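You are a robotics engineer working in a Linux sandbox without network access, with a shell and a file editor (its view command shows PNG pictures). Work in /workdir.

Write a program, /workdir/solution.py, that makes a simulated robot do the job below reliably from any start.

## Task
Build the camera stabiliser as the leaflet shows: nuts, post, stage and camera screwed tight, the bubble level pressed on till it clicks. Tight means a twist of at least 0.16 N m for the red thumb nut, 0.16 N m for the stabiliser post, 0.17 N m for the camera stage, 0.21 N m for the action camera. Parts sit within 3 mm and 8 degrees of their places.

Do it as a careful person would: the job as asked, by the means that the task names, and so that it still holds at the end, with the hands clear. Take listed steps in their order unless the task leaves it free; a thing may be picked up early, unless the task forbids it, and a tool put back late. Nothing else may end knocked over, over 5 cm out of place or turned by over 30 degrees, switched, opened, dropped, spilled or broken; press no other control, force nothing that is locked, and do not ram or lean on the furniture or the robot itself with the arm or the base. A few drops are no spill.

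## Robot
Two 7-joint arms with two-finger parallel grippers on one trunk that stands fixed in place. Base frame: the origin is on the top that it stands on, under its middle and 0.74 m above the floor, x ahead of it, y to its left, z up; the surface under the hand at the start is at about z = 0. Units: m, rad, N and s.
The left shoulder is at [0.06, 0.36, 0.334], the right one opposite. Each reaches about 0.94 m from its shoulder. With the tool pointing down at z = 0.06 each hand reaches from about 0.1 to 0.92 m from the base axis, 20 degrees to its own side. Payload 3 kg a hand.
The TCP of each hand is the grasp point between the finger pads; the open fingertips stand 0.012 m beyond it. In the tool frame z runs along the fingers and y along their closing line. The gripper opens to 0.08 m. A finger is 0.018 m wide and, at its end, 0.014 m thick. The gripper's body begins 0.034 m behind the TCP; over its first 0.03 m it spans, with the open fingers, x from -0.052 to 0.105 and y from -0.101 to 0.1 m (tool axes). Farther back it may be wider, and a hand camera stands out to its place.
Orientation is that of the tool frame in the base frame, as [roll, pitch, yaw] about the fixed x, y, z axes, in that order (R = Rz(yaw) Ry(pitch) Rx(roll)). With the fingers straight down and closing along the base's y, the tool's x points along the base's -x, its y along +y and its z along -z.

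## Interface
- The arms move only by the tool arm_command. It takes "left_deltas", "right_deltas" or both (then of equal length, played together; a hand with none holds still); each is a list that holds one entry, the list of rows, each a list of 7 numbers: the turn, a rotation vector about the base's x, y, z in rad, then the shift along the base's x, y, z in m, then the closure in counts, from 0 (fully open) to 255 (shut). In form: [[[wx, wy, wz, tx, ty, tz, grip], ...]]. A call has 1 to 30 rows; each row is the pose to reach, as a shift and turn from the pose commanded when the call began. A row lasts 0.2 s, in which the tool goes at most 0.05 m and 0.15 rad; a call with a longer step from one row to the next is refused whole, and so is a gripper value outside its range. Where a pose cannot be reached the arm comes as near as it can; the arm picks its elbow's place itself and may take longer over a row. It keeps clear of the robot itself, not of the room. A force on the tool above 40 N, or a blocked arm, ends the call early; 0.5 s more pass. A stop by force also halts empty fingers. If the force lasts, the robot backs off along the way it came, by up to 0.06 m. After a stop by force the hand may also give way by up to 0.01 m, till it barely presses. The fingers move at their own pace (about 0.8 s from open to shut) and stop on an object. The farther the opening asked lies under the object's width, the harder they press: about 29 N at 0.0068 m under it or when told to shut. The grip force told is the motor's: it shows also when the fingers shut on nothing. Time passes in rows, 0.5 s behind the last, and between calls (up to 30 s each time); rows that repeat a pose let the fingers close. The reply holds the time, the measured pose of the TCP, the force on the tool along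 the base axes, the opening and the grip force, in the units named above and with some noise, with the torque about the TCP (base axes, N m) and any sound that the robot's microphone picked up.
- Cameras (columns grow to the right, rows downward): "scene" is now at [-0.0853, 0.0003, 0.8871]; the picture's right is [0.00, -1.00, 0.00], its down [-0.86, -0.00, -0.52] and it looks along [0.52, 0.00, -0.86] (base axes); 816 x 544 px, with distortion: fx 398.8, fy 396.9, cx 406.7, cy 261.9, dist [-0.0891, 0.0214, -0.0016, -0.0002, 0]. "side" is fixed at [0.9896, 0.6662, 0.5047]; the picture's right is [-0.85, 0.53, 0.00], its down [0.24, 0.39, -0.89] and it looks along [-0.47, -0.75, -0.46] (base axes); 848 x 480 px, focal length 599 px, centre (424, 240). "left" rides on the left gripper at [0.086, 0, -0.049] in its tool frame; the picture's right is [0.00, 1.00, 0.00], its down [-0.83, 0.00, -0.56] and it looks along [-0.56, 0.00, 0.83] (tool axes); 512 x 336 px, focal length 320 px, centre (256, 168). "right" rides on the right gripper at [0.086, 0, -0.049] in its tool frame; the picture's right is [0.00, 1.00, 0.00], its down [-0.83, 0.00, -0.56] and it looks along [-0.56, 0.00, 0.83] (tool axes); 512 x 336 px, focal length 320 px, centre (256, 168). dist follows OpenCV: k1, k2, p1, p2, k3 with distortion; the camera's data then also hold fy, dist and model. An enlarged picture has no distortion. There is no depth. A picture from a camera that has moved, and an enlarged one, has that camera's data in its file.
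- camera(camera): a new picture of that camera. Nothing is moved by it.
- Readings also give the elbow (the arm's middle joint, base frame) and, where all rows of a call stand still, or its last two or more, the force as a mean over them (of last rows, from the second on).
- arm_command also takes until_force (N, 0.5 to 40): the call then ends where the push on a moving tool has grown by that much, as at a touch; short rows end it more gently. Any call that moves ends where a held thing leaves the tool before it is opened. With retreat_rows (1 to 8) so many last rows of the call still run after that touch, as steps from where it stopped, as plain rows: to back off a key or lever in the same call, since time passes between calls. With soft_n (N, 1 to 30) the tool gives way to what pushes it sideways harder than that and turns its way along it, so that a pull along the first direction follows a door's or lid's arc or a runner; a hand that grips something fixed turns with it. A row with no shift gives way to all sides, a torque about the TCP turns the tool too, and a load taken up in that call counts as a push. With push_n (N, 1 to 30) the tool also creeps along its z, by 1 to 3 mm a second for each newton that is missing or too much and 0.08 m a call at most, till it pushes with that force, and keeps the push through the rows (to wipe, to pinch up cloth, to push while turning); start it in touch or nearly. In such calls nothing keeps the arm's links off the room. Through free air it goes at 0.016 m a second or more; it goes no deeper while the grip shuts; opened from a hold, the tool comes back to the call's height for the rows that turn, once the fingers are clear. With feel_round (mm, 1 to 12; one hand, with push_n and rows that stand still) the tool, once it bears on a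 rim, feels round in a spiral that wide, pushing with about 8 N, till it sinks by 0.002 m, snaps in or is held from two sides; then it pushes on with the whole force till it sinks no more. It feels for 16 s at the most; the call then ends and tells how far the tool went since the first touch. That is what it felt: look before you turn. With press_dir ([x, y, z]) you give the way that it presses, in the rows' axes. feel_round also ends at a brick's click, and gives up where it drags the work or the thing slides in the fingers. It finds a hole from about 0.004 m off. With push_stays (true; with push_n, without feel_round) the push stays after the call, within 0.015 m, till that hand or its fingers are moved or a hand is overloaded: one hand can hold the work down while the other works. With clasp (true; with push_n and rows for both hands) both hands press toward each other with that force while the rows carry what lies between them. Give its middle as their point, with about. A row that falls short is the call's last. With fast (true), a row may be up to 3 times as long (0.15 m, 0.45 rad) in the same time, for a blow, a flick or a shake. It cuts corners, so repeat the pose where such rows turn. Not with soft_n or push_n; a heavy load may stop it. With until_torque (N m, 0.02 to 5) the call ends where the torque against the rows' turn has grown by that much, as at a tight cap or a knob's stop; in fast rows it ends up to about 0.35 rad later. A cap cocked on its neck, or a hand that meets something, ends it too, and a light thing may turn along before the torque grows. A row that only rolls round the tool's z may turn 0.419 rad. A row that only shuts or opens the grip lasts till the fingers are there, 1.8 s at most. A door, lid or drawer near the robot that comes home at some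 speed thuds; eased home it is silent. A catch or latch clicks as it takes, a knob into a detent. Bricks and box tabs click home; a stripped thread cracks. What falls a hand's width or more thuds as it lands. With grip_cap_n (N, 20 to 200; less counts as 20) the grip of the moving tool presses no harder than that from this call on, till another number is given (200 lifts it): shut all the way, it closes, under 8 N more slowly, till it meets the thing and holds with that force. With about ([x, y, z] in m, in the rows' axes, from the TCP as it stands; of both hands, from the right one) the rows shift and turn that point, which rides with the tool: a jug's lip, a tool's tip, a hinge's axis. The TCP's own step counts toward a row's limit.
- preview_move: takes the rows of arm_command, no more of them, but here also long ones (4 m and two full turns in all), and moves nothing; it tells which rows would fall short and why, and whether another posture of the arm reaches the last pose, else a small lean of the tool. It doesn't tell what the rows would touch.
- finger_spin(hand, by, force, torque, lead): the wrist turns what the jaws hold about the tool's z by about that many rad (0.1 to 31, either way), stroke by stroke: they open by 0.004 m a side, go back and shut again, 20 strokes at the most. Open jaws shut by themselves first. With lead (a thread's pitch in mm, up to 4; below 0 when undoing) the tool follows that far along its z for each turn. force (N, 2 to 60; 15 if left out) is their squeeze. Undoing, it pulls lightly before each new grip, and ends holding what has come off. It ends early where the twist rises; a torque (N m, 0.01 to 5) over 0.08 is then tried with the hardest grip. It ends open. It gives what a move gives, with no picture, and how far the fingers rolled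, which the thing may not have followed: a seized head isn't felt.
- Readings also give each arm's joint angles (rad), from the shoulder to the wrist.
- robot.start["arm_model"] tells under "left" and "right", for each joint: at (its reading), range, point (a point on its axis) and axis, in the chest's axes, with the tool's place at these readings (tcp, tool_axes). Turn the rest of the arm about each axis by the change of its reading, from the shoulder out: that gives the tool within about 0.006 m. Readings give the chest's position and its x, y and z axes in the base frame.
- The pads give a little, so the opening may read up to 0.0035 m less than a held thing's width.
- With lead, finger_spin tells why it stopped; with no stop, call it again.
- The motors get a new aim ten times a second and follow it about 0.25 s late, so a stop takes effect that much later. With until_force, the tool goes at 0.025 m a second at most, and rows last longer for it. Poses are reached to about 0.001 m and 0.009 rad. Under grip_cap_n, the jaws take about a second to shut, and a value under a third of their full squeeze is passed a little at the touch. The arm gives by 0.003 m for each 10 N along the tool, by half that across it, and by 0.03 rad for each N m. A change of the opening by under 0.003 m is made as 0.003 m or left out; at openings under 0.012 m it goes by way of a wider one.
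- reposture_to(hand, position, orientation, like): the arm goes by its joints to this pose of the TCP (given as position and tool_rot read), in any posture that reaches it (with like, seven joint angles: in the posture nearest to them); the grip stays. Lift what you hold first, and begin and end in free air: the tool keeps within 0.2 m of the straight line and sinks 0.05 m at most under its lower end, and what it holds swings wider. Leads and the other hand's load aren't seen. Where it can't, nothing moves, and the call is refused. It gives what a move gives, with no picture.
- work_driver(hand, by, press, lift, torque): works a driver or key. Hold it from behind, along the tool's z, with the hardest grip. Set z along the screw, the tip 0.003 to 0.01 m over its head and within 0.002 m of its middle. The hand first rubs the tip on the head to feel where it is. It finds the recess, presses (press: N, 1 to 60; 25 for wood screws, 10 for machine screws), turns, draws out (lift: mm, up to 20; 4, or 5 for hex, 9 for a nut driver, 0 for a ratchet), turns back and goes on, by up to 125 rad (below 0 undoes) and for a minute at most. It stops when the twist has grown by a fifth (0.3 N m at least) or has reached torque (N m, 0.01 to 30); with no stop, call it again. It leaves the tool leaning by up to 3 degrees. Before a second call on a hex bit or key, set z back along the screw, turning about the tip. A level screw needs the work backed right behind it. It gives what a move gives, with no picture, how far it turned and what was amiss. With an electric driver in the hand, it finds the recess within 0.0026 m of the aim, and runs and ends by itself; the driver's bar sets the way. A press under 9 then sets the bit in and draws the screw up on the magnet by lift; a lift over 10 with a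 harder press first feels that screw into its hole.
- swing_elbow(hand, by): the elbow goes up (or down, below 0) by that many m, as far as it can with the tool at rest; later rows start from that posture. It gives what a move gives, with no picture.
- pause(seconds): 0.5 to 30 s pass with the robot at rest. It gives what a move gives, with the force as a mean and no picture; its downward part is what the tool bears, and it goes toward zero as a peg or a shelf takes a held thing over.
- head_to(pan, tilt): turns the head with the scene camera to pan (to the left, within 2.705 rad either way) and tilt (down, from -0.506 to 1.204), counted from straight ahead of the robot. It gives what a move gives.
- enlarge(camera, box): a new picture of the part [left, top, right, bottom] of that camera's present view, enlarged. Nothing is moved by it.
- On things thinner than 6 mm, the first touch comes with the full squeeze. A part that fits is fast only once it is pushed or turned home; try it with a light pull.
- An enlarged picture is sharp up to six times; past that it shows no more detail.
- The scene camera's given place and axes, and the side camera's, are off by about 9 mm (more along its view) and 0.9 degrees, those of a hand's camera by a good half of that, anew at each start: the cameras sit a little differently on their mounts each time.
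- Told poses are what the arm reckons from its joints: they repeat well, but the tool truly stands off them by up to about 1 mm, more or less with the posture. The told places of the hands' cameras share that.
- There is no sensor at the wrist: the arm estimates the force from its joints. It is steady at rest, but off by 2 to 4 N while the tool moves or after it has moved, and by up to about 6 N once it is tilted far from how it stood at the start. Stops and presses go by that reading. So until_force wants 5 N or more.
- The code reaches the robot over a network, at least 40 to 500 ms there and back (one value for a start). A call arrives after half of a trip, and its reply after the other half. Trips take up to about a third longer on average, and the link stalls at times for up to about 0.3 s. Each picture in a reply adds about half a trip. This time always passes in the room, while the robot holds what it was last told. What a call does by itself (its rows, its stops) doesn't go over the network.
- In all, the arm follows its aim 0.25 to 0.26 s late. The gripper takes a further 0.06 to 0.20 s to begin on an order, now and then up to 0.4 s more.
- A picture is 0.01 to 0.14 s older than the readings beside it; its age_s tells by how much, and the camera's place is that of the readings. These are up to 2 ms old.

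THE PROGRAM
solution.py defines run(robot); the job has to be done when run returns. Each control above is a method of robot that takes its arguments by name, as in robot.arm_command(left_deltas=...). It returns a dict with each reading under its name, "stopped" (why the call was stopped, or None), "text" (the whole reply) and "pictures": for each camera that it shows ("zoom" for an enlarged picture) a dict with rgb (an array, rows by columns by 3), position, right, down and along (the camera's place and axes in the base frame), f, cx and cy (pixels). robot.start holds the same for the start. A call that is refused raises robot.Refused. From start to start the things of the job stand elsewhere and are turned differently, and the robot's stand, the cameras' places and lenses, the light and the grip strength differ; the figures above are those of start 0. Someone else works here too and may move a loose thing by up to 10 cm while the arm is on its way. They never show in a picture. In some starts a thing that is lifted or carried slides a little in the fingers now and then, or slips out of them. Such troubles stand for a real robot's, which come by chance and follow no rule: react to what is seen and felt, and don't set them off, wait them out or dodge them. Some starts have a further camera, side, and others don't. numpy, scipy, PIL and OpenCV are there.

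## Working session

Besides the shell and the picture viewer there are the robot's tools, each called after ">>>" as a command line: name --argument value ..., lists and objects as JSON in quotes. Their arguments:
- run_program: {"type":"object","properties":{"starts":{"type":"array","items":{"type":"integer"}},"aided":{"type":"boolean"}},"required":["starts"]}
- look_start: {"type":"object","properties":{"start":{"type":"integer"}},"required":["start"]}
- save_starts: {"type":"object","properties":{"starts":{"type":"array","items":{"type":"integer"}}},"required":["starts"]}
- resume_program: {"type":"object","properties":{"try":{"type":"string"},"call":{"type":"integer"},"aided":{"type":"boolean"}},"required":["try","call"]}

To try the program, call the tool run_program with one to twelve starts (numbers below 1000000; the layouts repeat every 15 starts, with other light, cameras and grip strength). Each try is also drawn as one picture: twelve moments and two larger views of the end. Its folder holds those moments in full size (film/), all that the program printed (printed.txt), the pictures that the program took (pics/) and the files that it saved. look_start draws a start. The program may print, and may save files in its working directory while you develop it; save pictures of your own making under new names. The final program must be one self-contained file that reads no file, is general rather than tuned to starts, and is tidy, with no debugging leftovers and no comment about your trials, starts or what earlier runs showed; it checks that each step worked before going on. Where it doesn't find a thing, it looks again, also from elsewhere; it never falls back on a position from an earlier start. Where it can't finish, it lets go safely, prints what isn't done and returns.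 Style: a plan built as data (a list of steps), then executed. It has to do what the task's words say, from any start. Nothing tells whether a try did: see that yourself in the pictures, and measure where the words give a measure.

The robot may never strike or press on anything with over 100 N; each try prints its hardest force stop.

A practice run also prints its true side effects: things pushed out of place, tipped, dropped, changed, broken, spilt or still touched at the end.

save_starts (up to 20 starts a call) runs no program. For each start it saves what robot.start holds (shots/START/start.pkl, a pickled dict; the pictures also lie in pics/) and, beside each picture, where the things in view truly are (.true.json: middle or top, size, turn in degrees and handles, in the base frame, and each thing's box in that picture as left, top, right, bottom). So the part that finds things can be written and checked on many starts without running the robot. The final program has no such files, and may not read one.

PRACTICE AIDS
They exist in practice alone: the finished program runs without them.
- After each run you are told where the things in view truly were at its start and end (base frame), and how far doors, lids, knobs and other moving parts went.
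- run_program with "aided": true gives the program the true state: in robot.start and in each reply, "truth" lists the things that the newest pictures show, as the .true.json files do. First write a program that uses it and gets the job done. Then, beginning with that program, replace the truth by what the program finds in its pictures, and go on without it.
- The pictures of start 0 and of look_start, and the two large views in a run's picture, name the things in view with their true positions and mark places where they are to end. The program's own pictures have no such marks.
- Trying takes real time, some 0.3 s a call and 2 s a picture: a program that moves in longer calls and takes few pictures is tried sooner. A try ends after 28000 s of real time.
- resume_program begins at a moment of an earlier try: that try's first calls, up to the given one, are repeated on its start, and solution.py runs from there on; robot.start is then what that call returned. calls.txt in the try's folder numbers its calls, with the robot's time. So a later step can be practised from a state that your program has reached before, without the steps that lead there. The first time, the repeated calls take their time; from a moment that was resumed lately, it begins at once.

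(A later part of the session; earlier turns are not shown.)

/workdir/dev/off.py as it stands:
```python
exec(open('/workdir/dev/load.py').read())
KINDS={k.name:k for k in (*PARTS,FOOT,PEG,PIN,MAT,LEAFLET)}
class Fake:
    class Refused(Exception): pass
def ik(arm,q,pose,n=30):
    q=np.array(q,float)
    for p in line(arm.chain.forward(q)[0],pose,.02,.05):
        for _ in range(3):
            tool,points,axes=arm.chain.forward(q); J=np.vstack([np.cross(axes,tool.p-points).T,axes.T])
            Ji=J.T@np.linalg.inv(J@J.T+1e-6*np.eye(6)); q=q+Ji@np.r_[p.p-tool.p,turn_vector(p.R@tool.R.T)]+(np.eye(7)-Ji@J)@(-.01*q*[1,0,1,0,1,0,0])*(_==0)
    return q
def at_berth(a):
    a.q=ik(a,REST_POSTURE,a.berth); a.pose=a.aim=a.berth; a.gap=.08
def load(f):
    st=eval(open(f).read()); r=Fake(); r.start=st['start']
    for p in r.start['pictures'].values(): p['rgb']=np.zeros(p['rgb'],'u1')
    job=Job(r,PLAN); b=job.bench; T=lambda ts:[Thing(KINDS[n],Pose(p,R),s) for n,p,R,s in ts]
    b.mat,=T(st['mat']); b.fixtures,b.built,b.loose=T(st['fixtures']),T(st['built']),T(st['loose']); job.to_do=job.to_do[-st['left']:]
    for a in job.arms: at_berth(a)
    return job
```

```bash
cd /workdir; sed -n 400,820p src/f_job.py
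```

```text
                break
        if not options:
            raise Failed(f"found no place to put the {arm.load.kind.name} down")
        _, course, pose, part = min(options, key=lambda option: option[0])
        arm.run(course)
        arm.go(pose, 0.01, until_force=TOUCH)
        self.bench.loose.append(part)
        self.let_go(arm)

    def restage(self, arm, thing):
        """Moves a part to where it is easier to take, and sets it upright. Tells whether it could."""
        way = self.restaging_grasp(arm, thing)
        if way:
            self.grip(arm, thing, *way[:2])
            self.lift(arm, thing)
            self.measure_load(arm, arm.snap(arm.load.moved(arm.pose).hull))
            self.lay_down(arm)
        return bool(way)

    def choose(self, kind):
        """The loose part of a kind that is surest to be one, searched for if need be."""
        for find in (self.eyes.survey, lambda: self.eyes.search(kind)):
            if not any(t.kind is kind for t in self.bench.loose):
                find()
        things = [t for t in self.bench.loose if t.kind is kind]
        if not things:
            self.eyes.dismissed = []
            raise Failed(f"no {kind.name} is to be seen")
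        return min(things, key=lambda t: (t.score < CLEAR) + norm(t.centre - self.bench.foot.centre))

    def fetch(self, step):
        """Takes a part so that it can be mounted; it is restaged first where it lies badly."""
        thing = self.choose(step.kind)
        for _ in range(4):
            for arm in self.eyes.nearest_arms(thing.centre + Y * step.side * 0.15):
                try:
                    self.eyes.examine(self.eyes.take(arm), thing)
                except OutOfReach:
                    continue
                way = self.mounting_grasp(arm, thing, step)
                if way:
                    self.grip(arm, thing, *way)
                    self.lift(arm, thing)
                    return arm
                if self.restage(arm, thing):
                    thing = self.bench.loose[-1]
                    break
            else:
                break
        self.eyes.forget(thing)
        raise Failed(f"found no way to take the {step.kind.name}")

    # ---- mounting

    def lowest(self, tool, tip):
        """A tool pose, raised so far that the palm stays over a pin's tip."""
        return raised(tool, tip[2] - PALM + 3 * MM) if norm((tool.p - tip)[:2]) < 0.02 else tool

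    def way_to_seat(self, course, step):
        """The course, carried on till its load hangs over its pin."""
        seat, (carrier, tip) = self.seat(step), self.pin(step)
        tip = carrier.pose(tip)
        tools = [seat @ upright((0, 0, 0), yaw * DEG) @ course.load.pose.inverse()
                 for yaw in sorted(range(-180, 180, 15), key=abs)]
        if step.kind.round:
            tools.sort(key=lambda t: abs(lean_and_roll(course.pose, t)[1]) + abs(wrapped(t.yaw - np.pi)))
        elif tools[0].axis[2] > -0.9:
            tools.sort(key=lambda t: -t.axis @ (Y * -np.sign(course.arm.shoulder[1]) + 0.3 * X))
        for tool in tools:
            low = self.lowest(tool.shifted(Z * MM), tip)
            opened = course.but(gap=min(FULL_GAP, course.gap + 0.012 * (course.arm.load is not None)))
            away = line(low, low.shifted(-low.axis * BACK_OFF), 0.01)
            if opened.is_clear([low, *away], CLOSE, self.bench.built):
                over = course.travel(tool.shifted(Z * (tip[2] - seat.p[2] + HOVER)))
                if over.straight(low, close_to=self.bench.built).straight(away[-1], close_to=self.bench.built):
                    return over
        return course.but(q=None)

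    def free_roll(self, arm, sense):
        """How far the hand can roll where it is."""
        course = Course(arm)
        room = course.roll_room(sense)
        for angle in np.arange(0.2, room + 0.2, 0.2):
            if not course.is_clear([arm.pose.turned(Z * sense * angle).shifted(Z * 3 * MM)], CLOSE, self.bench.built):
                return angle - 0.2
        return room

    def line_up(self, arm, step):
        """Brings the held part over its pin by sight. Returns the pin's tip and the tool's pose at home."""
        for _ in range(3):
            carrier, tip = self.pin(step)
            part = arm.load.moved(arm.pose)
            view = arm.snap(np.vstack([part.hull, around(carrier.pose(tip), 0.04)]))
            part = self.measure_load(arm, view)
            if arm.pose.axis[2] < -0.7:
                self.eyes.follow_work(view, [part])
                others, carrier = [part, *self.bench.apart_from(carrier, self.bench.mat)], copy(carrier)
                lean = 0.3 * (carrier.kind is POST)
                fit([carrier], [view], (2, 1.5, 1, 1), (1.5, 1.5, 0.1, lean, lean, 2), others, about=carrier.pose(tip))
            else:
                part = self.eyes.relate(part, arm.pose.p)
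                arm.load = part.moved(arm.pose.inverse())
            tip = carrier.pose(tip)
            level = part.pose.turned(swing(part.pose.axis, Z))
            over = Pose(np.r_[tip[:2], tip[2] + HOVER], level.R) @ arm.load.pose.inverse()
            if norm((part.pose.p - tip)[:2]) < 1.5 * MM and part.pose.tilt < 2 * DEG:
                break
            arm.go(over, 0.02)
        return tip, over.shifted(Z * (self.seat(step).p[2] - tip[2] - HOVER))

    def press(self, arm):
        """Pushes down firmly and eases off again."""
        arm.go(arm.aim.shifted(-Z * 0.018), 0.001, until_force=PRESS)
        arm.go(raised(arm.aim, arm.pose.p[2]))

    def thread_bites(self, arm):
        """Turns the held part a little under a light push, and tries it with a light pull."""
        arm.roll(-min(0.9, self.free_roll(arm, -1)), ROW_TURN, about=arm.pose(arm.load.pose.p), push_n=TOUCH)
        seated = arm.aim.shifted(Z * MM)
        arm.go(seated.shifted(Z * 5 * MM), 0.002)
        bites = arm.force[2] < -PULL
        arm.go(seated, 0.002)
        return bites

    def thread_on(self, arm, step):
        """Lowers the held part onto its pin, as far as it goes without turning."""
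        for attempt in range(4):
            tip, home = self.line_up(arm, step)
            length = tip[2] - self.seat(step).p[2]
            arm.settle(home.shifted(Z * (length + 3 * MM)), arm.load.pose.p)
            arm.clicked = False

            def slips_on(place):
                arm.go(Pose(np.r_[place.p[:2], self.lowest(home, tip).p[2]], place.R), 0.005, until_force=TOUCH)
                if step.push_fit and self.push_to_click(arm, step, home, False):
                    return True
                return home.p[2] + length - arm.pose.p[2] > step.entry * MM or step.turns and self.thread_bites(arm)

            is_on = slips_on(home)
            if attempt and not is_on:
                arm.follow([arm.aim] * 3, push_n=TOUCH, feel_round=3 + attempt, press_dir=[0, 0, -1])
                is_on = slips_on(arm.aim)
            if is_on:
                return home.shifted((arm.pose.p - home.p) * (1, 1, 0))
            arm.go(raised(arm.aim, home.p[2] + length + HOVER), 0.01)
        raise Failed(f"the {step.kind.name} does not go onto its pin")

    def sight(self, arm, step, part):
        """Measures a part on its pin, from a second side if need be. Tells whether it is there."""
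        kind, view = step.kind, None
        reach = kind.radius if kind.round else 1.5 * kind.radius
        for _ in range(2):
            points = around(part.pose(Z * kind.height / 2), reach + 0.04)
            view = self.eyes.look(arm, points, 0.14 + 1.5 * reach, part, view)
            seen = self.find_on_pin(view, step, part)
            if seen.score > PLAUSIBLE:
                part.pose, part.score = seen.pose, seen.score
                return True
        return False

    def find_on_pin(self, view, step, part):
        bench, kind = self.bench, step.kind
        with bench.without(part):
            self.eyes.follow_work(view, [part])
            seat, (carrier, tip) = self.seat(step), self.pin(step)
            others, guesses = bench.apart_from(bench.mat), []
        hanging = Pose().turned(X * kind.droop * DEG, kind.solids[0].pose.p)
        for height, yaw in product(np.arange(0, carrier.pose(tip)[2] - seat.p[2], 3 * MM),
                                   range(0, 360, 360 if kind.round else 10)):
            pose = seat @ upright(Z * height, yaw * DEG) @ hanging
            guesses.append(Thing(kind, pose))
            slide(view, guesses[-1], others, 1.5 * MM)
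            guesses[-1].pose = pose
        guesses = sorted(guesses, key=lambda g: -g.score)[:4]
        for guess in guesses:
            fit([guess], [view], (4, 3, 2, 1.5, 1), (0.2, 0.2, 3, 0, 0, 0 if kind.round else 8), others, about=seat.p)
            guess.score = likeness([guess], [view], others)
        best = max(guesses, key=lambda g: g.score)
        return Thing(kind, best.pose @ hanging.inverse(), best.score)

    def take_hold(self, arm, part):
        """Grips a part that sits on its pin, from above."""
        options = [grasp for grasp in grasps(self.bench, part, True) if grasp.pose.axis[2] < -0.99]
        for grasp in sorted(options, key=lambda g: self.effort(arm, g) + 0.1 * abs(wrapped(g.pose.yaw - np.pi))):
            course, lifted = self.way_to_grasp(arm, part, grasp)
            if lifted:
                return self.grip(arm, part, grasp, course)
        raise Failed(f"found no way to grip the {part.kind.name} on its pin")

    def drive(self, arm, step, drive_home, home, again):
        """Drives the held part home and lets go of it. Tells whether that felt right."""
        if not self.pending:
            self.pending = arm.load.moved(arm.pose)
            self.bench.built.append(self.pending)
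        try:
            with self.bench.without(self.pending):
                return drive_home(arm, step, home, again)
        finally:
            self.let_go(arm)

    def mount(self, step, drive_home):
        if self.pending:
            arm, felt_home = self.eyes.take(self.eyes.nearest_arms(self.pending.centre + Y * step.side)[0]), False
        else:
            arm = self.fetch(step)
            arm.run(self.way_to_seat(Course(arm), step))
            if step.turns and step.kind.round:
                arm.roll(self.free_roll(arm, 1))
            felt_home = self.drive(arm, step, drive_home, self.thread_on(arm, step), False)
        for _ in range(3):
            if not self.sight(arm, step, self.pending):
                self.bench.built.remove(self.pending)
                self.pending = None
                raise Failed(f"the {step.kind.name} is not on its pin")
            height = self.pending.pose.p[2] - self.seat(step).p[2]
            if felt_home and height < TOLERANCE:
                self.pending.pose = upright(self.seat(step).p, self.pending.pose.yaw)
                self.pending = None
                return
            self.take_hold(arm, self.pending)
            felt_home = self.drive(arm, step, drive_home, arm.aim.shifted(-Z * height), True)
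        raise Failed(f"the {step.kind.name} does not go home")

    def push_down(self, arm, step, home, again):
        if again:
            arm.go(home, 0.003, until_force=2 * TOUCH)
        return True

    def push_to_click(self, arm, step, home, again):
        if again or not arm.clicked:
            self.press(arm)
        return arm.clicked or again

    def try_twist(self, arm, gap):
        """Turns the held part on by a hair and opens the fingers. Returns the twist that this takes off the wrist."""
        arm.roll(-NUDGE, NUDGE * 0.6)
        twist, arm.load = arm.torque[2], None
        arm.set_gap(gap)
        return abs(twist - arm.torque[2])

    def turn_tight(self, arm, step, home, again):
        """Screws the held part down in strokes, slowly near the end, till it bears its twist twice running."""
        width, axis, part = arm.gap, arm.pose(arm.load.pose.p), self.pending
        slow = 0.12 if width < 0.03 else 0.06
        turned, quick_till, twists = 0.0, 0 if again else (step.turns - 1.5) * 2 * np.pi, []
        if again:
            arm.go(home, 0.003, until_force=TOUCH)
        for _ in range(int(2 * step.turns) + 16):
            stroke, before = self.free_roll(arm, -1) - 3 * NUDGE, arm.pose
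            if stroke > 0.3 and not twists:
                sink = min(stroke * THREAD_PITCH / (2 * np.pi), max(0.0, arm.aim.p[2] - home.p[2]))
                rate = ROW_ROLL if turned + stroke < quick_till else slow
                arm.roll(-stroke, rate, sink, axis, until_torque=step.brake)
            twist = self.try_twist(arm, width + 0.012 if step.kind.round else FULL_GAP)
            twists = [*twists, twist] if twist > BEARS else []
            stroke = (0.2 + lean_and_roll(before, arm.pose)[1]) % (2 * np.pi) - 0.2
            part.pose, turned = part.pose.turned(-Z * stroke), turned + stroke
            if min([0, 0, *twists][-2:]) > step.twist or len(twists) == 5:
                return True
            if turned > (step.turns + 2.5) * 2 * np.pi:
                break
            arm.relax()
            arm.go(Pose(np.r_[axis[:2], max(arm.aim.p[2], home.p[2])], turn(swing(arm.aim.axis, -Z)) @ arm.aim.R))
            if self.free_roll(arm, -1) < (2 * NUDGE if twists else 2):
                back = self.free_roll(arm, 1)
                arm.roll(back if step.kind.round else np.pi * (back >= np.pi))
            arm.set_gap(0)
            if abs(arm.gap - width) > 3 * MM:
                raise Failed(f"the {step.kind.name} has come off its thread")
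            axis = arm.aim.p
        return False

    # ---- the steps

    def look_round(self, step):
        self.bench.clear()
        self.eyes.first_survey()

    def tune_cameras(self, step):
        for arm in self.arms[::-1]:
            if not arm.calibrated:
                self.eyes.calibrate(self.eyes.take(arm))

    def slide_on(self, step):
        self.mount(step, self.push_down)

    def screw_on(self, step):
        self.mount(step, self.turn_tight)

    def press_on(self, step):
        self.mount(step, self.push_to_click)

    def stays_in_reach(self, thing):
        with self.foreseen(thing):
            roomy = [grasp for grasp in grasps(self.bench, thing, False) if grasp.margin == WIDE]
            return any(self.way_to_grasp(arm, thing, grasp)[1] for arm in self.arms for grasp in roomy[:12])

    def make_room(self, step):
        """Moves those parts away that no hand could reach beside the growing stabiliser."""
        self.finish(step)
        near = [t for t in self.bench.loose if t.kind is not POST and norm(t.centre - self.bench.foot.centre) < 0.22]
        for thing in [t for t in near if not self.stays_in_reach(t)]:
            arm = self.eyes.take(self.eyes.nearest_arms(thing.centre + Y * 0.15)[0])
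            self.eyes.examine(arm, thing)
            self.restage(arm, thing)

    def point_handle(self, step):
        """Swings the handle round on the post till it points as the leaflet shows."""
        bench, seated = self.bench, next(s for s in PLAN if s.kind is HANDLE)
        for _ in range(3):
            handle = next(t for t in bench.built if t.kind is HANDLE)
            off = wrapped(bench.foot.pose.yaw - handle.pose.yaw)
            if abs(off) < 4 * DEG:
                return
            arm = self.eyes.take(self.eyes.nearest_arms(handle.centre + Y * 0.15)[0])
            self.take_hold(arm, handle)
            with bench.without(handle):
                angle = np.sign(off) * min(abs(off), self.free_roll(arm, np.sign(off)))
            arm.roll(angle, ROW_TURN, until_torque=seated.brake)
            handle.pose = handle.pose.turned(Z * angle)
            self.let_go(arm)
            if not self.sight(arm, seated, handle):
                raise Failed("the handle is not to be seen on the post")
            handle.pose = upright(self.seat(seated).p, handle.pose.yaw)
        raise Failed("the handle does not stay as it is turned")

    def finish(self, step):
        for arm in self.arms:
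            arm.park()

    # ---- carrying out the plan

    def free_hands(self):
        """After a failure: puts down what is held, and backs off."""
        for arm in self.arms:
            arm.aim = arm.pose
            with suppress(Failed, self.robot.Refused):
                if arm.load:
                    arm.go(raised(arm.pose, max(t.top for t in self.bench.built) + arm.load.kind.height + 0.04), 0.01)
                    self.lay_down(arm)
                    continue
            with suppress(Failed, self.robot.Refused):
                if arm.load:
                    arm.go(Pose(arm.pose.p * (1, 1, 0), arm.pose.R), 0.01, until_force=TOUCH)
            with suppress(self.robot.Refused):
                if norm(arm.pose.p - arm.berth.p) > 0.01:
                    self.let_go(arm)

    def attempt(self, step):
        """Does a step, and after a failure looks round and tries again. Tells whether it is done."""
        for attempt in range(8 if step.needed else 3):
            try:
                if attempt and self.bench.built:
                    self.eyes.survey()
                step.action(self, step)
                return True
            except (Failed, self.robot.Refused) as trouble:
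                print(f"{step.name}: {trouble}")
                self.free_hands()
        return False

    def carry_out(self):
        """Works through the plan. Returns the steps that are not done."""
        left_out = []
        while self.to_do:
            step = self.to_do[0]
            if not self.attempt(step):
                if step.needed:
                    with suppress(Failed, self.robot.Refused):
                        self.finish(step)
                    break
                left_out.append(step)
            self.to_do.pop(0)
        return left_out + self.to_do


@dataclass(eq=False)
class Step:
    name: str
    action: object
    kind: Kind = None
    seat: tuple = None        # the part's place in the foot's frame, in mm
    turns: float = 0          # about how long its thread is
    twist: float = 0          # N m that make it tight
    brake: float = 0.3        # N m at which a turn is broken off
    entry: float = 3.5        # mm that it slips over its pin at the least, if it is in line
    side: int = 1             # the hand that is preferred: 1 is the left one
    push_fit: bool = False
    needed: bool = True       # whether the later steps depend on it


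STUDS = (STUD_SPACING, -STUD_SPACING)
PLAN = [
    Step("look round", Job.look_round),
    Step("tune the hand cameras", Job.tune_cameras),
    *[Step("put on a large counterweight", Job.slide_on, LARGE, (x, 0, z), entry=6, side=-1)
      for z in (12, 22) for x in STUDS],
    *[Step("put on a small counterweight", Job.slide_on, SMALL, (x, 0, 32), entry=6, side=-1) for x in STUDS],
    *[Step("screw on a thumb nut", Job.screw_on, NUT, (x, 0, 41), turns=6, twist=0.16, side=-1) for x in STUDS],
    Step("make room round the foot", Job.make_room, needed=False),
    Step("screw on the post", Job.screw_on, POST, (0, 0, 12), turns=5, twist=0.16, brake=0.22),
    Step("put on the bearing ring", Job.slide_on, RING, (0, 0, 128), entry=16),
    Step("put on the handle", Job.slide_on, HANDLE, (0, 0, 136), entry=16),
    Step("point the handle ahead", Job.point_handle, needed=False),
    Step("put on the collar", Job.slide_on, COLLAR, (0, 0, 156), entry=16),
    Step("screw on the stage", Job.screw_on, STAGE, (0, 0, 167.5), turns=3, twist=0.17),
    Step("screw on the camera", Job.screw_on, CAMERA, (0, 0, 189.5), turns=3.25, twist=0.21),
    Step("press on the bubble level", Job.press_on, LEVEL, (0, 0, 233.5), push_fit=True),
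    Step("take the hands away", Job.finish),
]


def run(robot):
    not_done = Job(robot, PLAN).carry_out()
    print("Not done: " + ", ".join(step.name for step in not_done) if not_done else "The stabiliser is built.")
```

```bash
cd /workdir; cat dev/wrap.py; cat tmp/yw.py; cat tmp/th2.py; cat dev/dry.py
```

```text
# ======== DEV HARNESS
import pickle,time as _time,base64,traceback,functools,types
np.set_printoptions(precision=1,suppress=True,linewidth=250); cv2.setNumThreads(1)
_log=open(OPT.get('log','log.txt'),'w'); _S=types.SimpleNamespace(n=0,t=0,depth=0,truth=[],views=[],job=None,t0=_time.time(),pic=0)
def L(*a): print('%5d %6.1f'%(_S.n,_S.t),' '*_S.depth,*a,file=_log,flush=True)
def PS(p): return '%s yaw %.1f tilt %.1f'%(p.p*1000,p.yaw/DEG,p.tilt/DEG)
def TS(t):
    s='%s %s s%.2f'%(t.kind.name,PS(t.pose),t.score)
    c=[u for u in _S.truth if u['name']==t.kind.name and 'tilt' in u]
    if c:
        u=min(c,key=lambda u:norm(t.centre-u['centre'])); s+=' | err %s true yaw %s tilt %s'%((t.centre-u['centre'])*1000,u['yaw'],u['tilt'])
    return s
class Proxy:
    def __init__(s,r,start): s._r=r; s.start=start; s.Refused=r.Refused
    def __getattr__(s,name):
        def call(**kw):
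            _S.n+=1
            if _time.time()-_S.t0>OPT.get('wall',3600) or _S.n>OPT.get('calls',1800): L('LIMIT'); print('LIMIT'); raise SystemError
            try: r=getattr(s._r,name)(**kw)
            except s._r.Refused as e: _S.n-=OPT.get('refused_uncounted',0); L('REFUSED',name,e); raise
            _S.t=r.get('time',_S.t)
            if r.get('truth') and r.get('pictures'): _S.truth=r['truth']
            side=kw.get('hand') or ('left' if 'left_deltas' in kw else 'right' if 'right_deltas' in kw else None)
            if side:
                rows=np.array(kw.get(side+'_deltas',[[[0]*7]])[0]); R=Rotation.from_euler('xyz',r[side+'_tool_rot']).as_matrix()
                extra=[l for l in r['text'].split('\n') if l and not l.startswith(('left_','right_','chest','head pan','time','left joints','right joints'))]
                L('.',side[0],name[:4]*(name!='arm_command'),'n%d'%len(rows),'g%d'%rows[-1][6],*['%s=%s'%(k[-6:],v) for k,v in kw.items() if k.startswith(('until','push','feel'))],'p',np.array(r[side+'_position'])*1000,'yaw %.1f tilt %.1f'%(Pose(R=R@DOWN).yaw/DEG,angle_between(R[:,2],-Z)/DEG),'F',r[side+'_wrist_force'],'T',r[side+'_ft_torque'],'gap %.1f gf %.0f el %.2f'%(r[side+'_finger_gap']*1000,r[side+'_grip_force'],r[side+'_elbow'][2]),'q',np.array(r[side+'_joint angles']) if len(rows)>8 else '',' | '.join(extra).replace('the commanded pose is now the measured one','').replace('the force on the tool changed by as much as','F').replace('the torque grew by the amount asked','T').replace(' (%s hand)'%side,'')[:300])
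            return r
        return call
def _draw(view,things):
    im=view.rgb[...,::-1].clip(0,255).astype('u1').copy()
    for t in things:
        P,T=t.outline(view.eye,max(5*view.scale(t.centre),1*MM)); P=P[view.in_sight(P,[o for o in things if o is not t])]
        for u in view.project(P): cv2.circle(im,(int(round(u[0])),int(round(u[1]))),0,(255,0,255),-1)
    return im
def _save(tag,extra=()):
    if not OPT.get('pics',1): _S.views=[]; return
    b=_S.job.bench; things=[t for t in [*b.things,*extra] if t]
    for v in _S.views[-3:]:
        _S.pic+=1; ex=[a.load.moved(v.tool) for a in _S.job.arms if a.load and hasattr(v,'tool') and tag in('line_up','measure_load')]
        try: cv2.imwrite('v%04d_%d_%s.jpg'%(_S.n,_S.pic,tag),_draw(v,things+ex),[1,80])
        except Exception as e: L('draw failed',e)
    _S.views=[]
def _wrap(cls,name,after=None,save=False):
    f=getattr(cls,name)
    @functools.wraps(f)
    def g(self,*a,**k):
        c0=_time.process_time(); L('>',name,*[x.kind.name if isinstance(x,Thing) else x.side if isinstance(x,Arm) else x.name if isinstance(x,Kind) else '' for x in a]); _S.depth+=1
        try:
            r=f(self,*a,**k)
            if after: after(self,r,*a)
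            if save: _save(name)
            return r
        except Failed as e:
            L('FAILED',e); _save('failed_'+name); raise
        finally:
            _S.depth-=1
            if _time.process_time()-c0>8: L('cpu',name,'%.0f'%(_time.process_time()-c0))
    setattr(cls,name,g)
def _all(self,r,*a):
    for t in self.bench.things: L(TS(t))
_snap=Camera.snap
def snap(self,*a): v=_snap(self,*a); _S.views.append(v); return v
Camera.snap=snap
_lk=likeness
def likeness(things,views,others=(),**k):
    s=_lk(things,views,others,**k)
    import sys
    fn=sys._getframe(1).f_code.co_name
    if fn in('grip','measure_load'): L('likeness',fn,'%.2f'%s,TS(things[0]))
    if fn=='seek_work': L('work %.2f'%s,PS(things[0].pose))
    return s
_wrap(Job,'thread_bites',lambda s,r,a:L('bites',r))
_wrap(Eyes,'first_survey',_all,True); _wrap(Eyes,'survey',_all,True); _wrap(Eyes,'search',_all,True)
_wrap(Eyes,'calibrate',lambda s,r,a:(L('mount',a.camera.mount.p*1000,turn_vector(a.camera.mount.R)/DEG,a.camera.mat_colour),_all(s,r)),True)
_wrap(Eyes,'examine',lambda s,r,a,t:L(TS(t)),True)
_wrap(Job,'grip',lambda s,r,a,t,g,c:L('grasp',PS(g.pose),'gap %.0f margin %.0f cost %.2f'%(g.gap*1000,g.margin*1000,g.cost),'load',PS(a.load.pose)),True)
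_wrap(Job,'line_up',lambda s,r,a,st:L('tip',r[0]*1000,'home',PS(r[1]),'load',PS(a.load.pose),'foot',PS(s.bench.foot.pose)),True)
_wrap(Job,'sight',lambda s,r,a,st,p:L('height %.1f'%((p.pose.p[2]-s.seat(st).p[2])*1000),r,TS(p),'foot',TS(s.bench.foot)),True)
for _n in ('restage','lay_down','fetch','thread_on','free_hands','take_hold'): _wrap(Job,_n,None,_n=='restage')
_tt=Job.try_twist
def try_twist(s,a,g): r=_tt(s,a,g); L('twist %.2f'%r); return r
Job.try_twist=try_twist
for _n in ('turn_tight','push_to_click'): _wrap(Job,_n,lambda s,r,*a:L('felt',r))
_KINDS={k.name:k for k in (*PARTS,FOOT,PEG,PIN,MAT,LEAFLET)}
def _dump(job):
    b=job.bench; T=lambda ts:[(t.kind.name,t.pose.p.tolist(),t.pose.R.tolist(),float(t.score)) for t in ts]; P=lambda p:(p.p.tolist(),p.R.tolist())
    st={k:v for k,v in job.robot.start.items() if k not in('pictures','truth','text')}; st['text']=''
    st['pictures']={c:{k:(v.shape if k=='rgb' else np.array(v).tolist()) for k,v in p.items()} for c,p in job.robot.start['pictures'].items()}
    return dict(start=st,mat=T([b.mat]),fixtures=T(b.fixtures),built=T(b.built),loose=T(b.loose),left=len(job.to_do),n=_S.n,head=P(job.eyes.head_pose),
        cams=[(P(c.mount),c.mat_colour.tolist()) for c in [a.camera for a in job.arms]+[job.eyes.head]],cal=[a.calibrated for a in job.arms],closure=[a.closure for a in job.arms])
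def _step(f):
    def g(job,step):
        k=len(PLAN)-len(job.to_do)
        if k>=OPT.get('stop',99): raise SystemError
        L('=== STEP',k,step.name,'wall %.0f'%(_time.time()-_S.t0))
        if k and OPT.get('pics',1) and not getattr(step,'dumped',0): open('state%02d.txt'%k,'w').write(repr(_dump(job))); step.dumped=1
        return f(job,step)
    return g
_ACT={s:s.action for s in PLAN}
def run(robot):
    st=OPT.get('state')
    if st:
        for p in st['start']['pictures'].values(): p['rgb']=np.zeros(p['rgb'],'u1')
    job=_S.job=Job(Proxy(robot,st['start'] if st else robot.start),PLAN)
    if st:
        b=job.bench; T=lambda ts:[Thing(_KINDS[n],Pose(p,R),s) for n,p,R,s in ts]
        b.mat,=T(st['mat']); b.fixtures,b.built,b.loose=T(st['fixtures']),T(st['built']),T(st['loose']); job.to_do=job.to_do[-st['left']:]; _S.n=st['n']; job.eyes.head_pose=Pose(*st['head'])
        for c,(m,col) in zip([a.camera for a in job.arms]+[job.eyes.head],st['cams']): c.mount,c.mat_colour=Pose(*m),np.array(col)
        for a,c,cl in zip(job.arms,st['cal'],st['closure']): a.calibrated=c; a.closure=cl; a.read(robot.start); a.aim=a.pose
    for s in PLAN: s.action=_step(_ACT[s]); s.dumped=0
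    try:
        if 'extra' in globals(): extra(job)
        else: job.carry_out()
    except SystemError: pass
    except Exception: L(traceback.format_exc()); print(traceback.format_exc()[-500:])
    L('END left',len(job.to_do)); print('left',len(job.to_do),'t',_S.t,'wall %.0f'%(_time.time()-_S.t0))
import re,glob,sys
w=lambda a:(a+180)%360-180
for f in sorted(glob.glob('runs/02[03]_*/log.txt')):
    ent=None;fy=None;out=[];tot=0;last=None;tw=[];act=False
    for l in open(f):
        m=re.search(r'likeness measure_load \S+ (.*?) \[.*true yaw (\S+)',l)
        if m: ent=(m[1],float(m[2]))
        m=re.search(r' tip .* foot \[.*?\] yaw (\S+)',l)
        if m: fy=float(m[1])
        if '> turn_tight' in l and not act: act=True; e=(ent,fy); tot=0; tw=[]
        m=re.search(r'\. \w .* g(\d+) .* yaw (\S+) tilt',l)
        if m:
            if act and m[1]=='255' and last is not None: d=w(float(m[2])-last); tot+=d-360*(d>15)
            last=float(m[2])
        m=re.search(r'twist (\S+)',l)
        if m and float(m[1])>.09: tw.append(m[1])
        m=re.search(r'height (\S+) True (.*?) \[.*?true yaw (\S+) .*foot.*true yaw (\S+)',l)
        if m and act:
            act=False; F=float(m[4])%180
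            out.append('%s: in %d end %d (foot %d>%d) rolled %d %s'%(m[2].split()[-1],w(e[0][1]-e[1]),w(float(m[3])-F),e[1],F,tot,','.join(tw[-4:])))
    if out: print(f[5:-8]); print('   '+'\n   '.join(out))
import re,glob,sys,numpy as np
LEN={'nut':53,'post':12,'stage':167.5,'camera':189.5}
rows=[]; inb=False
for f in sorted(glob.glob(sys.argv[1])):
    cur=None; err=None
    for l in open(f):
        if 'STEP' in l: step=l.split('STEP')[1].split('wall')[0].split()[-1]
        if step not in LEN: continue
        t=re.sub(r' +',' ',l).replace('[ ','[').replace(' ]',']').strip()
        m=re.search(r'measure_load .*err \[(.*?)\]',t)
        if m: err=m[1]
        m=re.search(r' tip \[(.*?)\] home \[(.*?)\]',t)
        if m:
            tip=np.array(m[1].split(),float); home=np.array(m[2].split(),float); top=home[2]+tip[2]-LEN[step]
            cur=[step,f[9:-8],t.split()[0],'err[%s]'%err]; rows.append(cur); continue
        if cur is None: continue
        m=re.search(r'\. \w .* p \[(.*?)\] .* F \[(.*?)\]',t)
        if m and ('_force=' in t or 'push_n' in t or inb):
            p=np.array(m[1].split(),float); cur.append('%s%.1f(%s)'%('feel' if '_round' in t else 'push' if 'push_n' in t else 'touch' if '_force' in t else '',top-p[2],m[2].split()[-1]))
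        inb=('> thread_bites' in t) or ('bites' not in t and locals().get('inb',False))
        if ' bites ' in t: cur.append(t.split()[-1].upper())
        if re.search('FAILED|> turn_t|> line_up',l): cur.append(t.split(' ',2)[2][:22]); cur=None
for k in LEN:
    n={}
    for r in rows:
        if r[0]==k:
            n[r[1]]=n.get(r[1],0)+1
            if n[r[1]]<=int(sys.argv[2]): print(*r)
exec(open('/workdir/dev/off.py').read())
import traceback
def fit(*a,**k): return Pose()
def likeness(*a,**k): return .5
def slide(view,t,*a): t.score=1-abs(t.pose.p[2])*.1-abs(wrapped(t.pose.yaw-(J.pending or t).pose.yaw))*.01
class V:
    def in_sight(s,p,o): return np.ones(len(p),bool)
def snap(s,p):
    v=V(); v.tool=s.pose; v.pose=s.pose@s.lens; v.eye=v.pose.p; return v
Arm.snap=snap
def examine(s,arm,t):
    f=s.look(arm,around(t.centre,.12),.17+1.5*t.kind.radius,t); s.look(arm,around(t.centre,.03),.13+1.5*t.kind.radius,t,f)
    if t.pose.tilt<4*DEG: t.pose=t.pose.turned(swing(t.pose.axis,Z),t.centre)
    t.pose=t.pose.shifted(-Z*s.bench.height_over_ground(t.kind,t.pose)*(t.pose.p[2]<.05))
Eyes.examine=examine; Eyes.calibrate=lambda s,a:None
def survey(s):
    for a in s.arms: a.park()
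Eyes.relate=lambda s,p,v:p; Eyes.survey=survey; Eyes.search=lambda s,k:None
OUT=[]
def note(*a): OUT.append(' '.join(map(str,a)))
_g=Job.grip
def grip(s,arm,t,g,c):
    s.robot.width=g.width-.001; s.robot.rolled=0; note(arm.side[0]+':%s@%d,%d/t%.0f lean%.0f m%.0f'%(t.kind.name.split()[-1][:4],*t.centre[:2]*1000,t.pose.tilt/DEG,angle_between(g.pose.axis,-Z)/DEG,g.margin*1000)) if VERB or t.pose.tilt>.9 or g.margin<.01 or t.kind is HANDLE else 0
    return _g(s,arm,t,g,c)
Job.grip=grip
_l=Job.lay_down
def lay_down(s,arm):
    _l(s,arm); t=s.bench.loose[-1]; note('-> %d,%d/t%.0f'%(*t.centre[:2]*1000,t.pose.tilt/DEG))
Job.lay_down=lay_down
_t=Job.thread_on
def thread_on(s,arm,st):
    if st.kind is HANDLE: note('[handle yaw %.0f tool %s]'%(wrapped(arm.load.moved(arm.pose).pose.yaw-s.bench.foot.pose.yaw)/DEG,arm.pose.axis.round(1)))
    return _t(s,arm,st)
Job.thread_on=thread_on
def reply(a,stopped=None):
    return {a.side+'_position':a.true.p,a.side+'_tool_rot':Rotation.from_matrix(a.true.R).as_euler('xyz'),a.side+'_joint angles':a.tq,a.side+'_finger_gap':a.tgap,a.side+'_wrist_force':[0]*3,a.side+'_ft_torque':[0,0,.3*(a.tgap==getattr(J.robot,'width',0) and J.robot.rolled>J.to_do[0].turns*2*np.pi>0)],'text':'click','stopped':stopped}
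def arm_command(s,**k):
    a=next(a for a in J.arms if a.side+'_deltas' in k); base=a.true; stopped=None
    for r in k[a.side+'_deltas'][0]:
        p=Pose(base.p+r[3:6],turn(r[:3])@base.R); roll=lean_and_roll(a.true,p)[1]
        if 'until_torque' in k:
            s.rolled+=roll
            if s.rolled>J.to_do[0].turns*2*np.pi>0: stopped='torque'; break
        a.tq=ik(a,a.tq,p); a.true=p; a.low=min(a.low,a.chain.forward(a.tq)[1][3][2])
        if ((a.tq<a.chain.range[:,0])|(a.tq>a.chain.range[:,1])).any() and not OUT[-1].startswith('LIMIT'): note('LIMIT',a.tq.round(1),p.p.round(2))
        a.tgap=s.width if r[6]==255 else .08*(1-r[6]/255)
    return reply(a,stopped)
def reposture_to(s,hand,**k):
    a=next(a for a in J.arms if a.side==hand); a.tq=ik(a,REST_POSTURE,a.berth); a.true=a.berth; return reply(a)
Fake.arm_command=arm_command; Fake.reposture_to=reposture_to
VERB='-v' in sys.argv
print_=print
def print(*a): note('!!',*a)
def start(f):
    global J
    J=load(f); OUT.clear(); note(f.split('/')[1])
    for a in J.arms: a.tgap=.08; a.low=1; a.read(J.robot.reposture_to(hand=a.side))
    return J
if __name__=='__main__' and not globals().get('LIB'):
  for f in [a for a in sys.argv[1:] if a[0]!='-']:
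    start(f); t0=time.time()
    try: J.carry_out()
    except Exception: note(traceback.format_exc())
    print_(*OUT,'| left',len(J.to_do),'elbow %.2f %.2f'%tuple(a.low for a in J.arms),'cpu %.0f'%(time.time()-t0),flush=True)
```

```bash
cd /workdir; python tmp/th2.py 'runs/024_*/log.txt' 3 | cut -c1-220 | head -90
```

```text
nut start45 206 err[0.6 0.7 0.8] touch3.6(1.1) > turn_tight right
nut start45 326 err[0.8 -0.1 1.7] touch4.1(1.4) > turn_tight right
nut start46 291 err[1.3 1.5 2.3] touch-2.3(1.7) push3.2(7.1) 1.9(-4.7) 3.0(3.5) FALSE > line_up right
nut start46 325 err[0.4 0.6 1.9] touch3.3(2.5) push3.6(8.0) 1.8(-5.8) 3.4(3.4) FALSE > line_up right
nut start46 359 err[0.6 0.8 2.2] touch-8.4(2.2) push-8.1(6.5) -11.7(-0.1) -8.2(3.9) FALSE > line_up right
nut start47 231 err[-0.1 1.2 2.] touch-2.9(0.9) push-2.7(8.8) -4.4(0.9) -2.7(8.3) FALSE > line_up right
nut start47 238 err[1.7 -0.4 2.2] touch-2.3(3.1) push-2.5(8.7) -4.4(-0.4) -2.5(7.4) FALSE feel2.7(1.6) touch2.7(1.6) push3.0(7.4) 2.2(-5.2) 3.0(1.7) FALSE > line_up right
nut start47 275 err[0.4 -0.2 1.4] touch-8.9(1.9) push-8.9(8.1) -11.5(0.1) -8.8(2.8) FALSE > line_up right
nut start48 212 err[0.1 1.6 0.6] touch4.3(0.9) > turn_tight right
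nut start48 328 err[1. 1.1 0.7] touch4.6(1.4) > turn_tight right
nut start49 219 err[-0.4 1.7 1.9] touch3.7(1.7) > turn_tight right
nut start50 177 err[0.9 0.9 0.3] touch4.4(2.1) > turn_tight right
nut start50 257 err[1.2 0.5 0.3] touch4.5(2.4) > turn_tight right
nut start51 190 err[0.2 1.4 1.2] touch3.5(2.4) > turn_tight right
nut start51 269 err[0.2 0.5 0.9] touch3.5(2.0) > turn_tight right
nut start52 197 err[0.9 0.1 1.1] touch4.0(0.2) > turn_tight right
nut start52 302 err[0.7 -0.1 0.5] touch3.8(1.3) > turn_tight right
nut start53 234 err[0.1 0.8 0.5] touch4.9(0.2) > turn_tight right
nut start53 329 err[-0.3 0.6 0.5] touch4.3(0.0) > turn_tight right
nut start54 208 err[0.7 0.5 2.8] touch-1.8(-0.1) push3.3(9.2) 2.4(-3.6) 3.2(4.9) FALSE > line_up right
nut start54 262 err[0.4 1.4 2.3] touch-9.3(1.8) push-9.3(5.3) -12.5(-1.9) -9.1(3.2) FALSE > line_up right
nut start54 273 err[0.7 -0.1 2.3] touch-10.3(0.9) push-9.2(7.6) -12.9(0.3) -9.3(4.0) FALSE feel-8.2(9.3) touch-8.2(3.2) push-8.1(6.7) -11.2(0.5) -8.2(7.5) FALSE > line_up right
nut start55 173 err[1. 0.9 0.9] touch4.3(1.2) > turn_tight right
nut start55 252 err[0.7 0.9 0.6] touch4.1(0.6) > turn_tight right
nut start56 203 err[1.7 1.3 1.3] touch2.9(1.9) push3.1(8.6) 3.1(-5.9) 3.3(3.4) FALSE > line_up right
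nut start56 234 err[1.3 1.4 1.] touch-9.0(4.3) push-8.9(6.7) -12.0(0.1) -9.0(4.8) FALSE > line_up right
nut start56 242 err[1.7 -0.7 1.5] touch-10.5(4.5) push-10.3(6.7) -13.8(0.3) -10.4(3.5) FALSE feel-9.9(8.9) touch-10.2(2.7) push-10.0(8.9) -13.2(0.7) -10.1(5.9) FALSE > line_up right
post start45 435 err[-0. 0.9 0.7] touch17.6(0.8) > turn_tight right
post start48 430 err[-1. -0.4 1.2] touch17.7(2.6) > turn_tight left
post start50 366 err[0.3 -0.9 0.2] touch10.8(1.5) push17.7(4.5) 17.1(-8.9) 17.6(1.1) TRUE > turn_tight left
post start51 389 err[-0.1 -0.3 0.2] touch18.1(0.3) > turn_tight left
post start52 381 err[-0.8 -1.2 0.5] touch17.4(1.4) > turn_tight left
post start53 430 err[-1.4 -1.9 1.2] touch16.9(0.2) > turn_tight left
post start55 373 err[0.1 -1.3 1.2] touch10.4(-2.3) push16.9(5.6) 16.8(-8.8) 16.8(1.8) TRUE > turn_tight left
stage start45 688 err[-1. -0.9 2.2] touch16.1(1.5) > turn_tight left
stage start48 622 err[-0.9 -0.7 2.] touch16.2(1.2) > turn_tight left
stage start50 579 err[-0.5 -0.5 0.9] touch16.2(2.9) > turn_tight left
stage start51 569 err[0.3 -0.6 0.8] touch16.6(2.1) > turn_tight left
stage start52 571 err[0.2 0.2 0.7] touch16.8(0.6) > turn_tight left
stage start53 583 err[-0.2 -1.4 1.4] touch16.6(1.0) > turn_tight left
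stage start55 556 err[0.1 -0.6 2.4] touch9.6(-0.4) push15.3(7.5) 15.3(-6.0) 15.3(2.1) FALSE > line_up left
camera start45 763 err[-1.4 0.1 1.] touch12.7(1.8) push12.9(5.0) 13.0(-8.5) 13.2(2.0) TRUE > turn_tight left
camera start48 693 err[0.9 0.3 0.7] touch12.8(2.2) push13.1(6.7) 12.9(-7.4) 13.1(3.8) TRUE > turn_tight left
camera start50 663 err[-1.2 -0.3 1.] touch13.2(1.5) push13.2(6.7) 13.1(-7.5) 13.2(1.9) TRUE > turn_tight left
camera start51 672 err[0.2 -0.1 0.6] touch12.5(-2.0) push12.8(6.2) 12.6(-13.3) 12.6(1.9) TRUE > turn_tight right
camera start52 638 err[-0.3 0.3 1.] touch12.9(2.1) push13.0(7.0) 12.9(-9.5) 13.0(6.9) TRUE > turn_tight left
camera start53 684 err[-1.2 -0.4 0.4] touch13.0(1.4) push13.3(6.8) 13.2(-7.8) 13.1(3.4) TRUE > turn_tight left
```

```bash
cd /workdir; sed -i "s/runs\/02\[03\]_\*/runs\/02[034]_*/" tmp/yw.py; python tmp/yw.py | grep -v "nut:"
```

```text
023_start30
   post: in -26 end -24 (foot 90>37) rolled -1506 0.27,0.12,0.20,0.28
   post: in -26 end -26 (foot 90>34) rolled -59 0.29,0.29
   stage: in 17 end 23 (foot 34>29) rolled -1081 0.28,0.27
   camera: in 0 end -1 (foot 29>29) rolled -1083 0.33,0.35
   camera: in 0 end -4 (foot 29>26) rolled -5 0.50,0.52
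   camera: in 0 end -4 (foot 29>19) rolled -6 0.21,0.48,0.41
   camera: in 0 end -4 (foot 29>14) rolled -5 0.30,0.31
   camera: in 0 end -4 (foot 29>8) rolled -6 0.16,0.46,0.62
   camera: in 0 end 176 (foot 29>178) rolled -10 0.18,0.14,0.50,0.44
   camera: in 0 end 176 (foot 29>172) rolled -6 0.41,0.25
   camera: in 0 end 176 (foot 29>166) rolled -6 0.19,0.44,0.48
023_start31
   post: in 155 end 163 (foot 90>42) rolled -1493 0.14,0.26,0.29
   post: in 155 end 160 (foot 90>42) rolled -15 0.28,0.21
   stage: in 15 end 25 (foot 43>41) rolled -1074 0.23,0.24
   level: in 0 end -143 (foot 41>9) rolled -1159 0.60,0.38,0.59,0.63
023_start35
   post: in -59 end -59 (foot 90>10) rolled -1529 0.35,0.34
   post: in -59 end -57 (foot 90>9) rolled -8 0.16,0.28,0.27
   stage: in 139 end 143 (foot 9>4) rolled -1083 0.22,0.29
   camera: in 1 end 36 (foot 3>3) rolled -1408 0.31,0.32
023_start36
   post: in 152 end 163 (foot 90>33) rolled -1495 0.20,0.16,0.19,0.23
   post: in 152 end 155 (foot 90>33) rolled -11 0.39,0.28
   stage: in 120 end -58 (foot 32>134) rolled -1158 0.29,0.50
   level: in -1 end -22 (foot 25>82) rolled -1457 0.43,0.51,0.53,0.37
023_start38
   post: in -41 end -35 (foot 90>34) rolled -1491 0.26,0.33
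   post: in -41 end -41 (foot 90>33) rolled -6 0.24,0.29
   stage: in -63 end -56 (foot 33>17) rolled -1124 0.20,0.34,0.23
   level: in -2 end 102 (foot 17>16) rolled -1109 0.30,0.30,0.27,0.25
023_start39
   post: in -23 end 156 (foot 90>107) rolled -1888 0.12,0.16,0.29,0.31
   stage: in -44 end -36 (foot 107>103) rolled -1077 0.17,0.33,0.24
023_start42
   post: in -25 end -9 (foot 89>61) rolled -1462 0.10,0.18,0.21,0.23
   post: in -25 end -16 (foot 89>60) rolled -13 0.23,0.27
   stage: in 29 end 28 (foot 60>59) rolled -1085 0.27,0.32
   camera: in -3 end -1 (foot 59>64) rolled -1076 0.35,0.17,0.50,0.25
023_start44
   post: in 150 end 155 (foot 90>88) rolled -1439 0.26,0.27
   stage: in 178 end 8 (foot 88>164) rolled -1175 0.20,0.23
   stage: in 178 end 0 (foot 88>164) rolled -8 0.31,0.36
024_start45
   post: in 160 end 170 (foot 89>90) rolled -1431 0.12,0.14,0.19,0.19
   stage: in 27 end 96 (foot 156>89) rolled -1081 0.11,0.30,0.25
   camera: in 0 end 10 (foot 89>85) rolled -1027 0.10,0.20,0.26,0.25
024_start48
   post: in -27 end -28 (foot 89>84) rolled -1463 0.27,0.12,0.27,0.28
   stage: in 175 end -180 (foot 84>71) rolled -1089 0.31,0.34
   camera: in 0 end 10 (foot 71>70) rolled -1024 0.25,0.29
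024_start49
024_start50
   post: in 12 end -26 (foot 90>89) rolled -1434 0.15,0.31,0.25
   stage: in -98 end 70 (foot -111>88) rolled -1072 0.24,0.27
   camera: in 0 end -19 (foot 88>82) rolled -364 
   camera: in 0 end -10 (foot 88>82) rolled -712 0.41,0.36
024_start51
   post: in 106 end -133 (foot 89>90) rolled -598 0.23,0.20
   post: in 106 end 106 (foot 89>89) rolled -845 0.10,0.31,0.33
   stage: in 37 end 39 (foot 89>86) rolled -1083 0.13,0.85,0.99
   camera: in 0 end 13 (foot 86>85) rolled -1019 0.24,0.26
024_start52
   post: in -11 end -2 (foot 89>90) rolled -1431 0.13,0.14,0.20,0.26
   stage: in 13 end 18 (foot 90>89) rolled -1077 0.29,0.27
   camera: in -14 end -7 (foot 89>89) rolled -1028 0.29,0.29
024_start53
   post: in 141 end 144 (foot 89>87) rolled -1444 0.10,0.24,0.30
   stage: in -25 end -15 (foot 87>87) rolled -1070 0.16,0.17,0.19,0.25
   level: in 0 end 79 (foot 86>85) rolled -1026 0.28,0.29
024_start55
   post: in 158 end 155 (foot 89>68) rolled -1421 0.17,0.13,0.17,0.22
```

```bash
cd /workdir; grep -n "STEP" runs/024_start51/log.txt | tail -6; cat dev/fl.py
```

```text
891:  513  889.0  === STEP 14 point the handle ahead wall 2610
907:  523  918.8  === STEP 15 put on the collar wall 2657
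985:  553  979.6  === STEP 16 screw on the stage wall 2749
1099:  616 1140.9  === STEP 17 screw on the camera wall 3236
1251:  730 1425.5  === STEP 18 press on the bubble level wall 3817
1291:  755 1465.8  === STEP 19 take the hands away wall 3873
import sys,re
# usage: fl.py run from to [width]  : compact log between calls, without survey listings
run,a,b=sys.argv[1],int(sys.argv[2]),int(sys.argv[3]); w=int(sys.argv[4]) if len(sys.argv)>4 else 210
skip=None
for l in open('/workdir/runs/%s/log.txt'%run):
    m=re.match(r' *(\d+) +[\d.]+ ( *)(.*)',l)
    if not m or not a<=int(m[1])<=b: continue
    t=m[3]
    if t.startswith(('> survey','> search','> calibrate','> first')): skip=len(m[2])
    elif skip is not None and len(m[2])<=skip: skip=None
    if skip is not None and re.search(r' s[01]\.\d\d',t) and not t.startswith(('work','like')): continue
    t=re.sub(r' T \[.*?\]','',t) if '-T' not in sys.argv else t
    t=re.sub(r'; the commanded pose.*?(?=\||$)','',t); t=re.sub(r' +',' ',t).replace('[ ','[').replace(' ]',']').replace('counterweight','cw').replace('stabiliser ','')
    print(m[1],t[:w])
```

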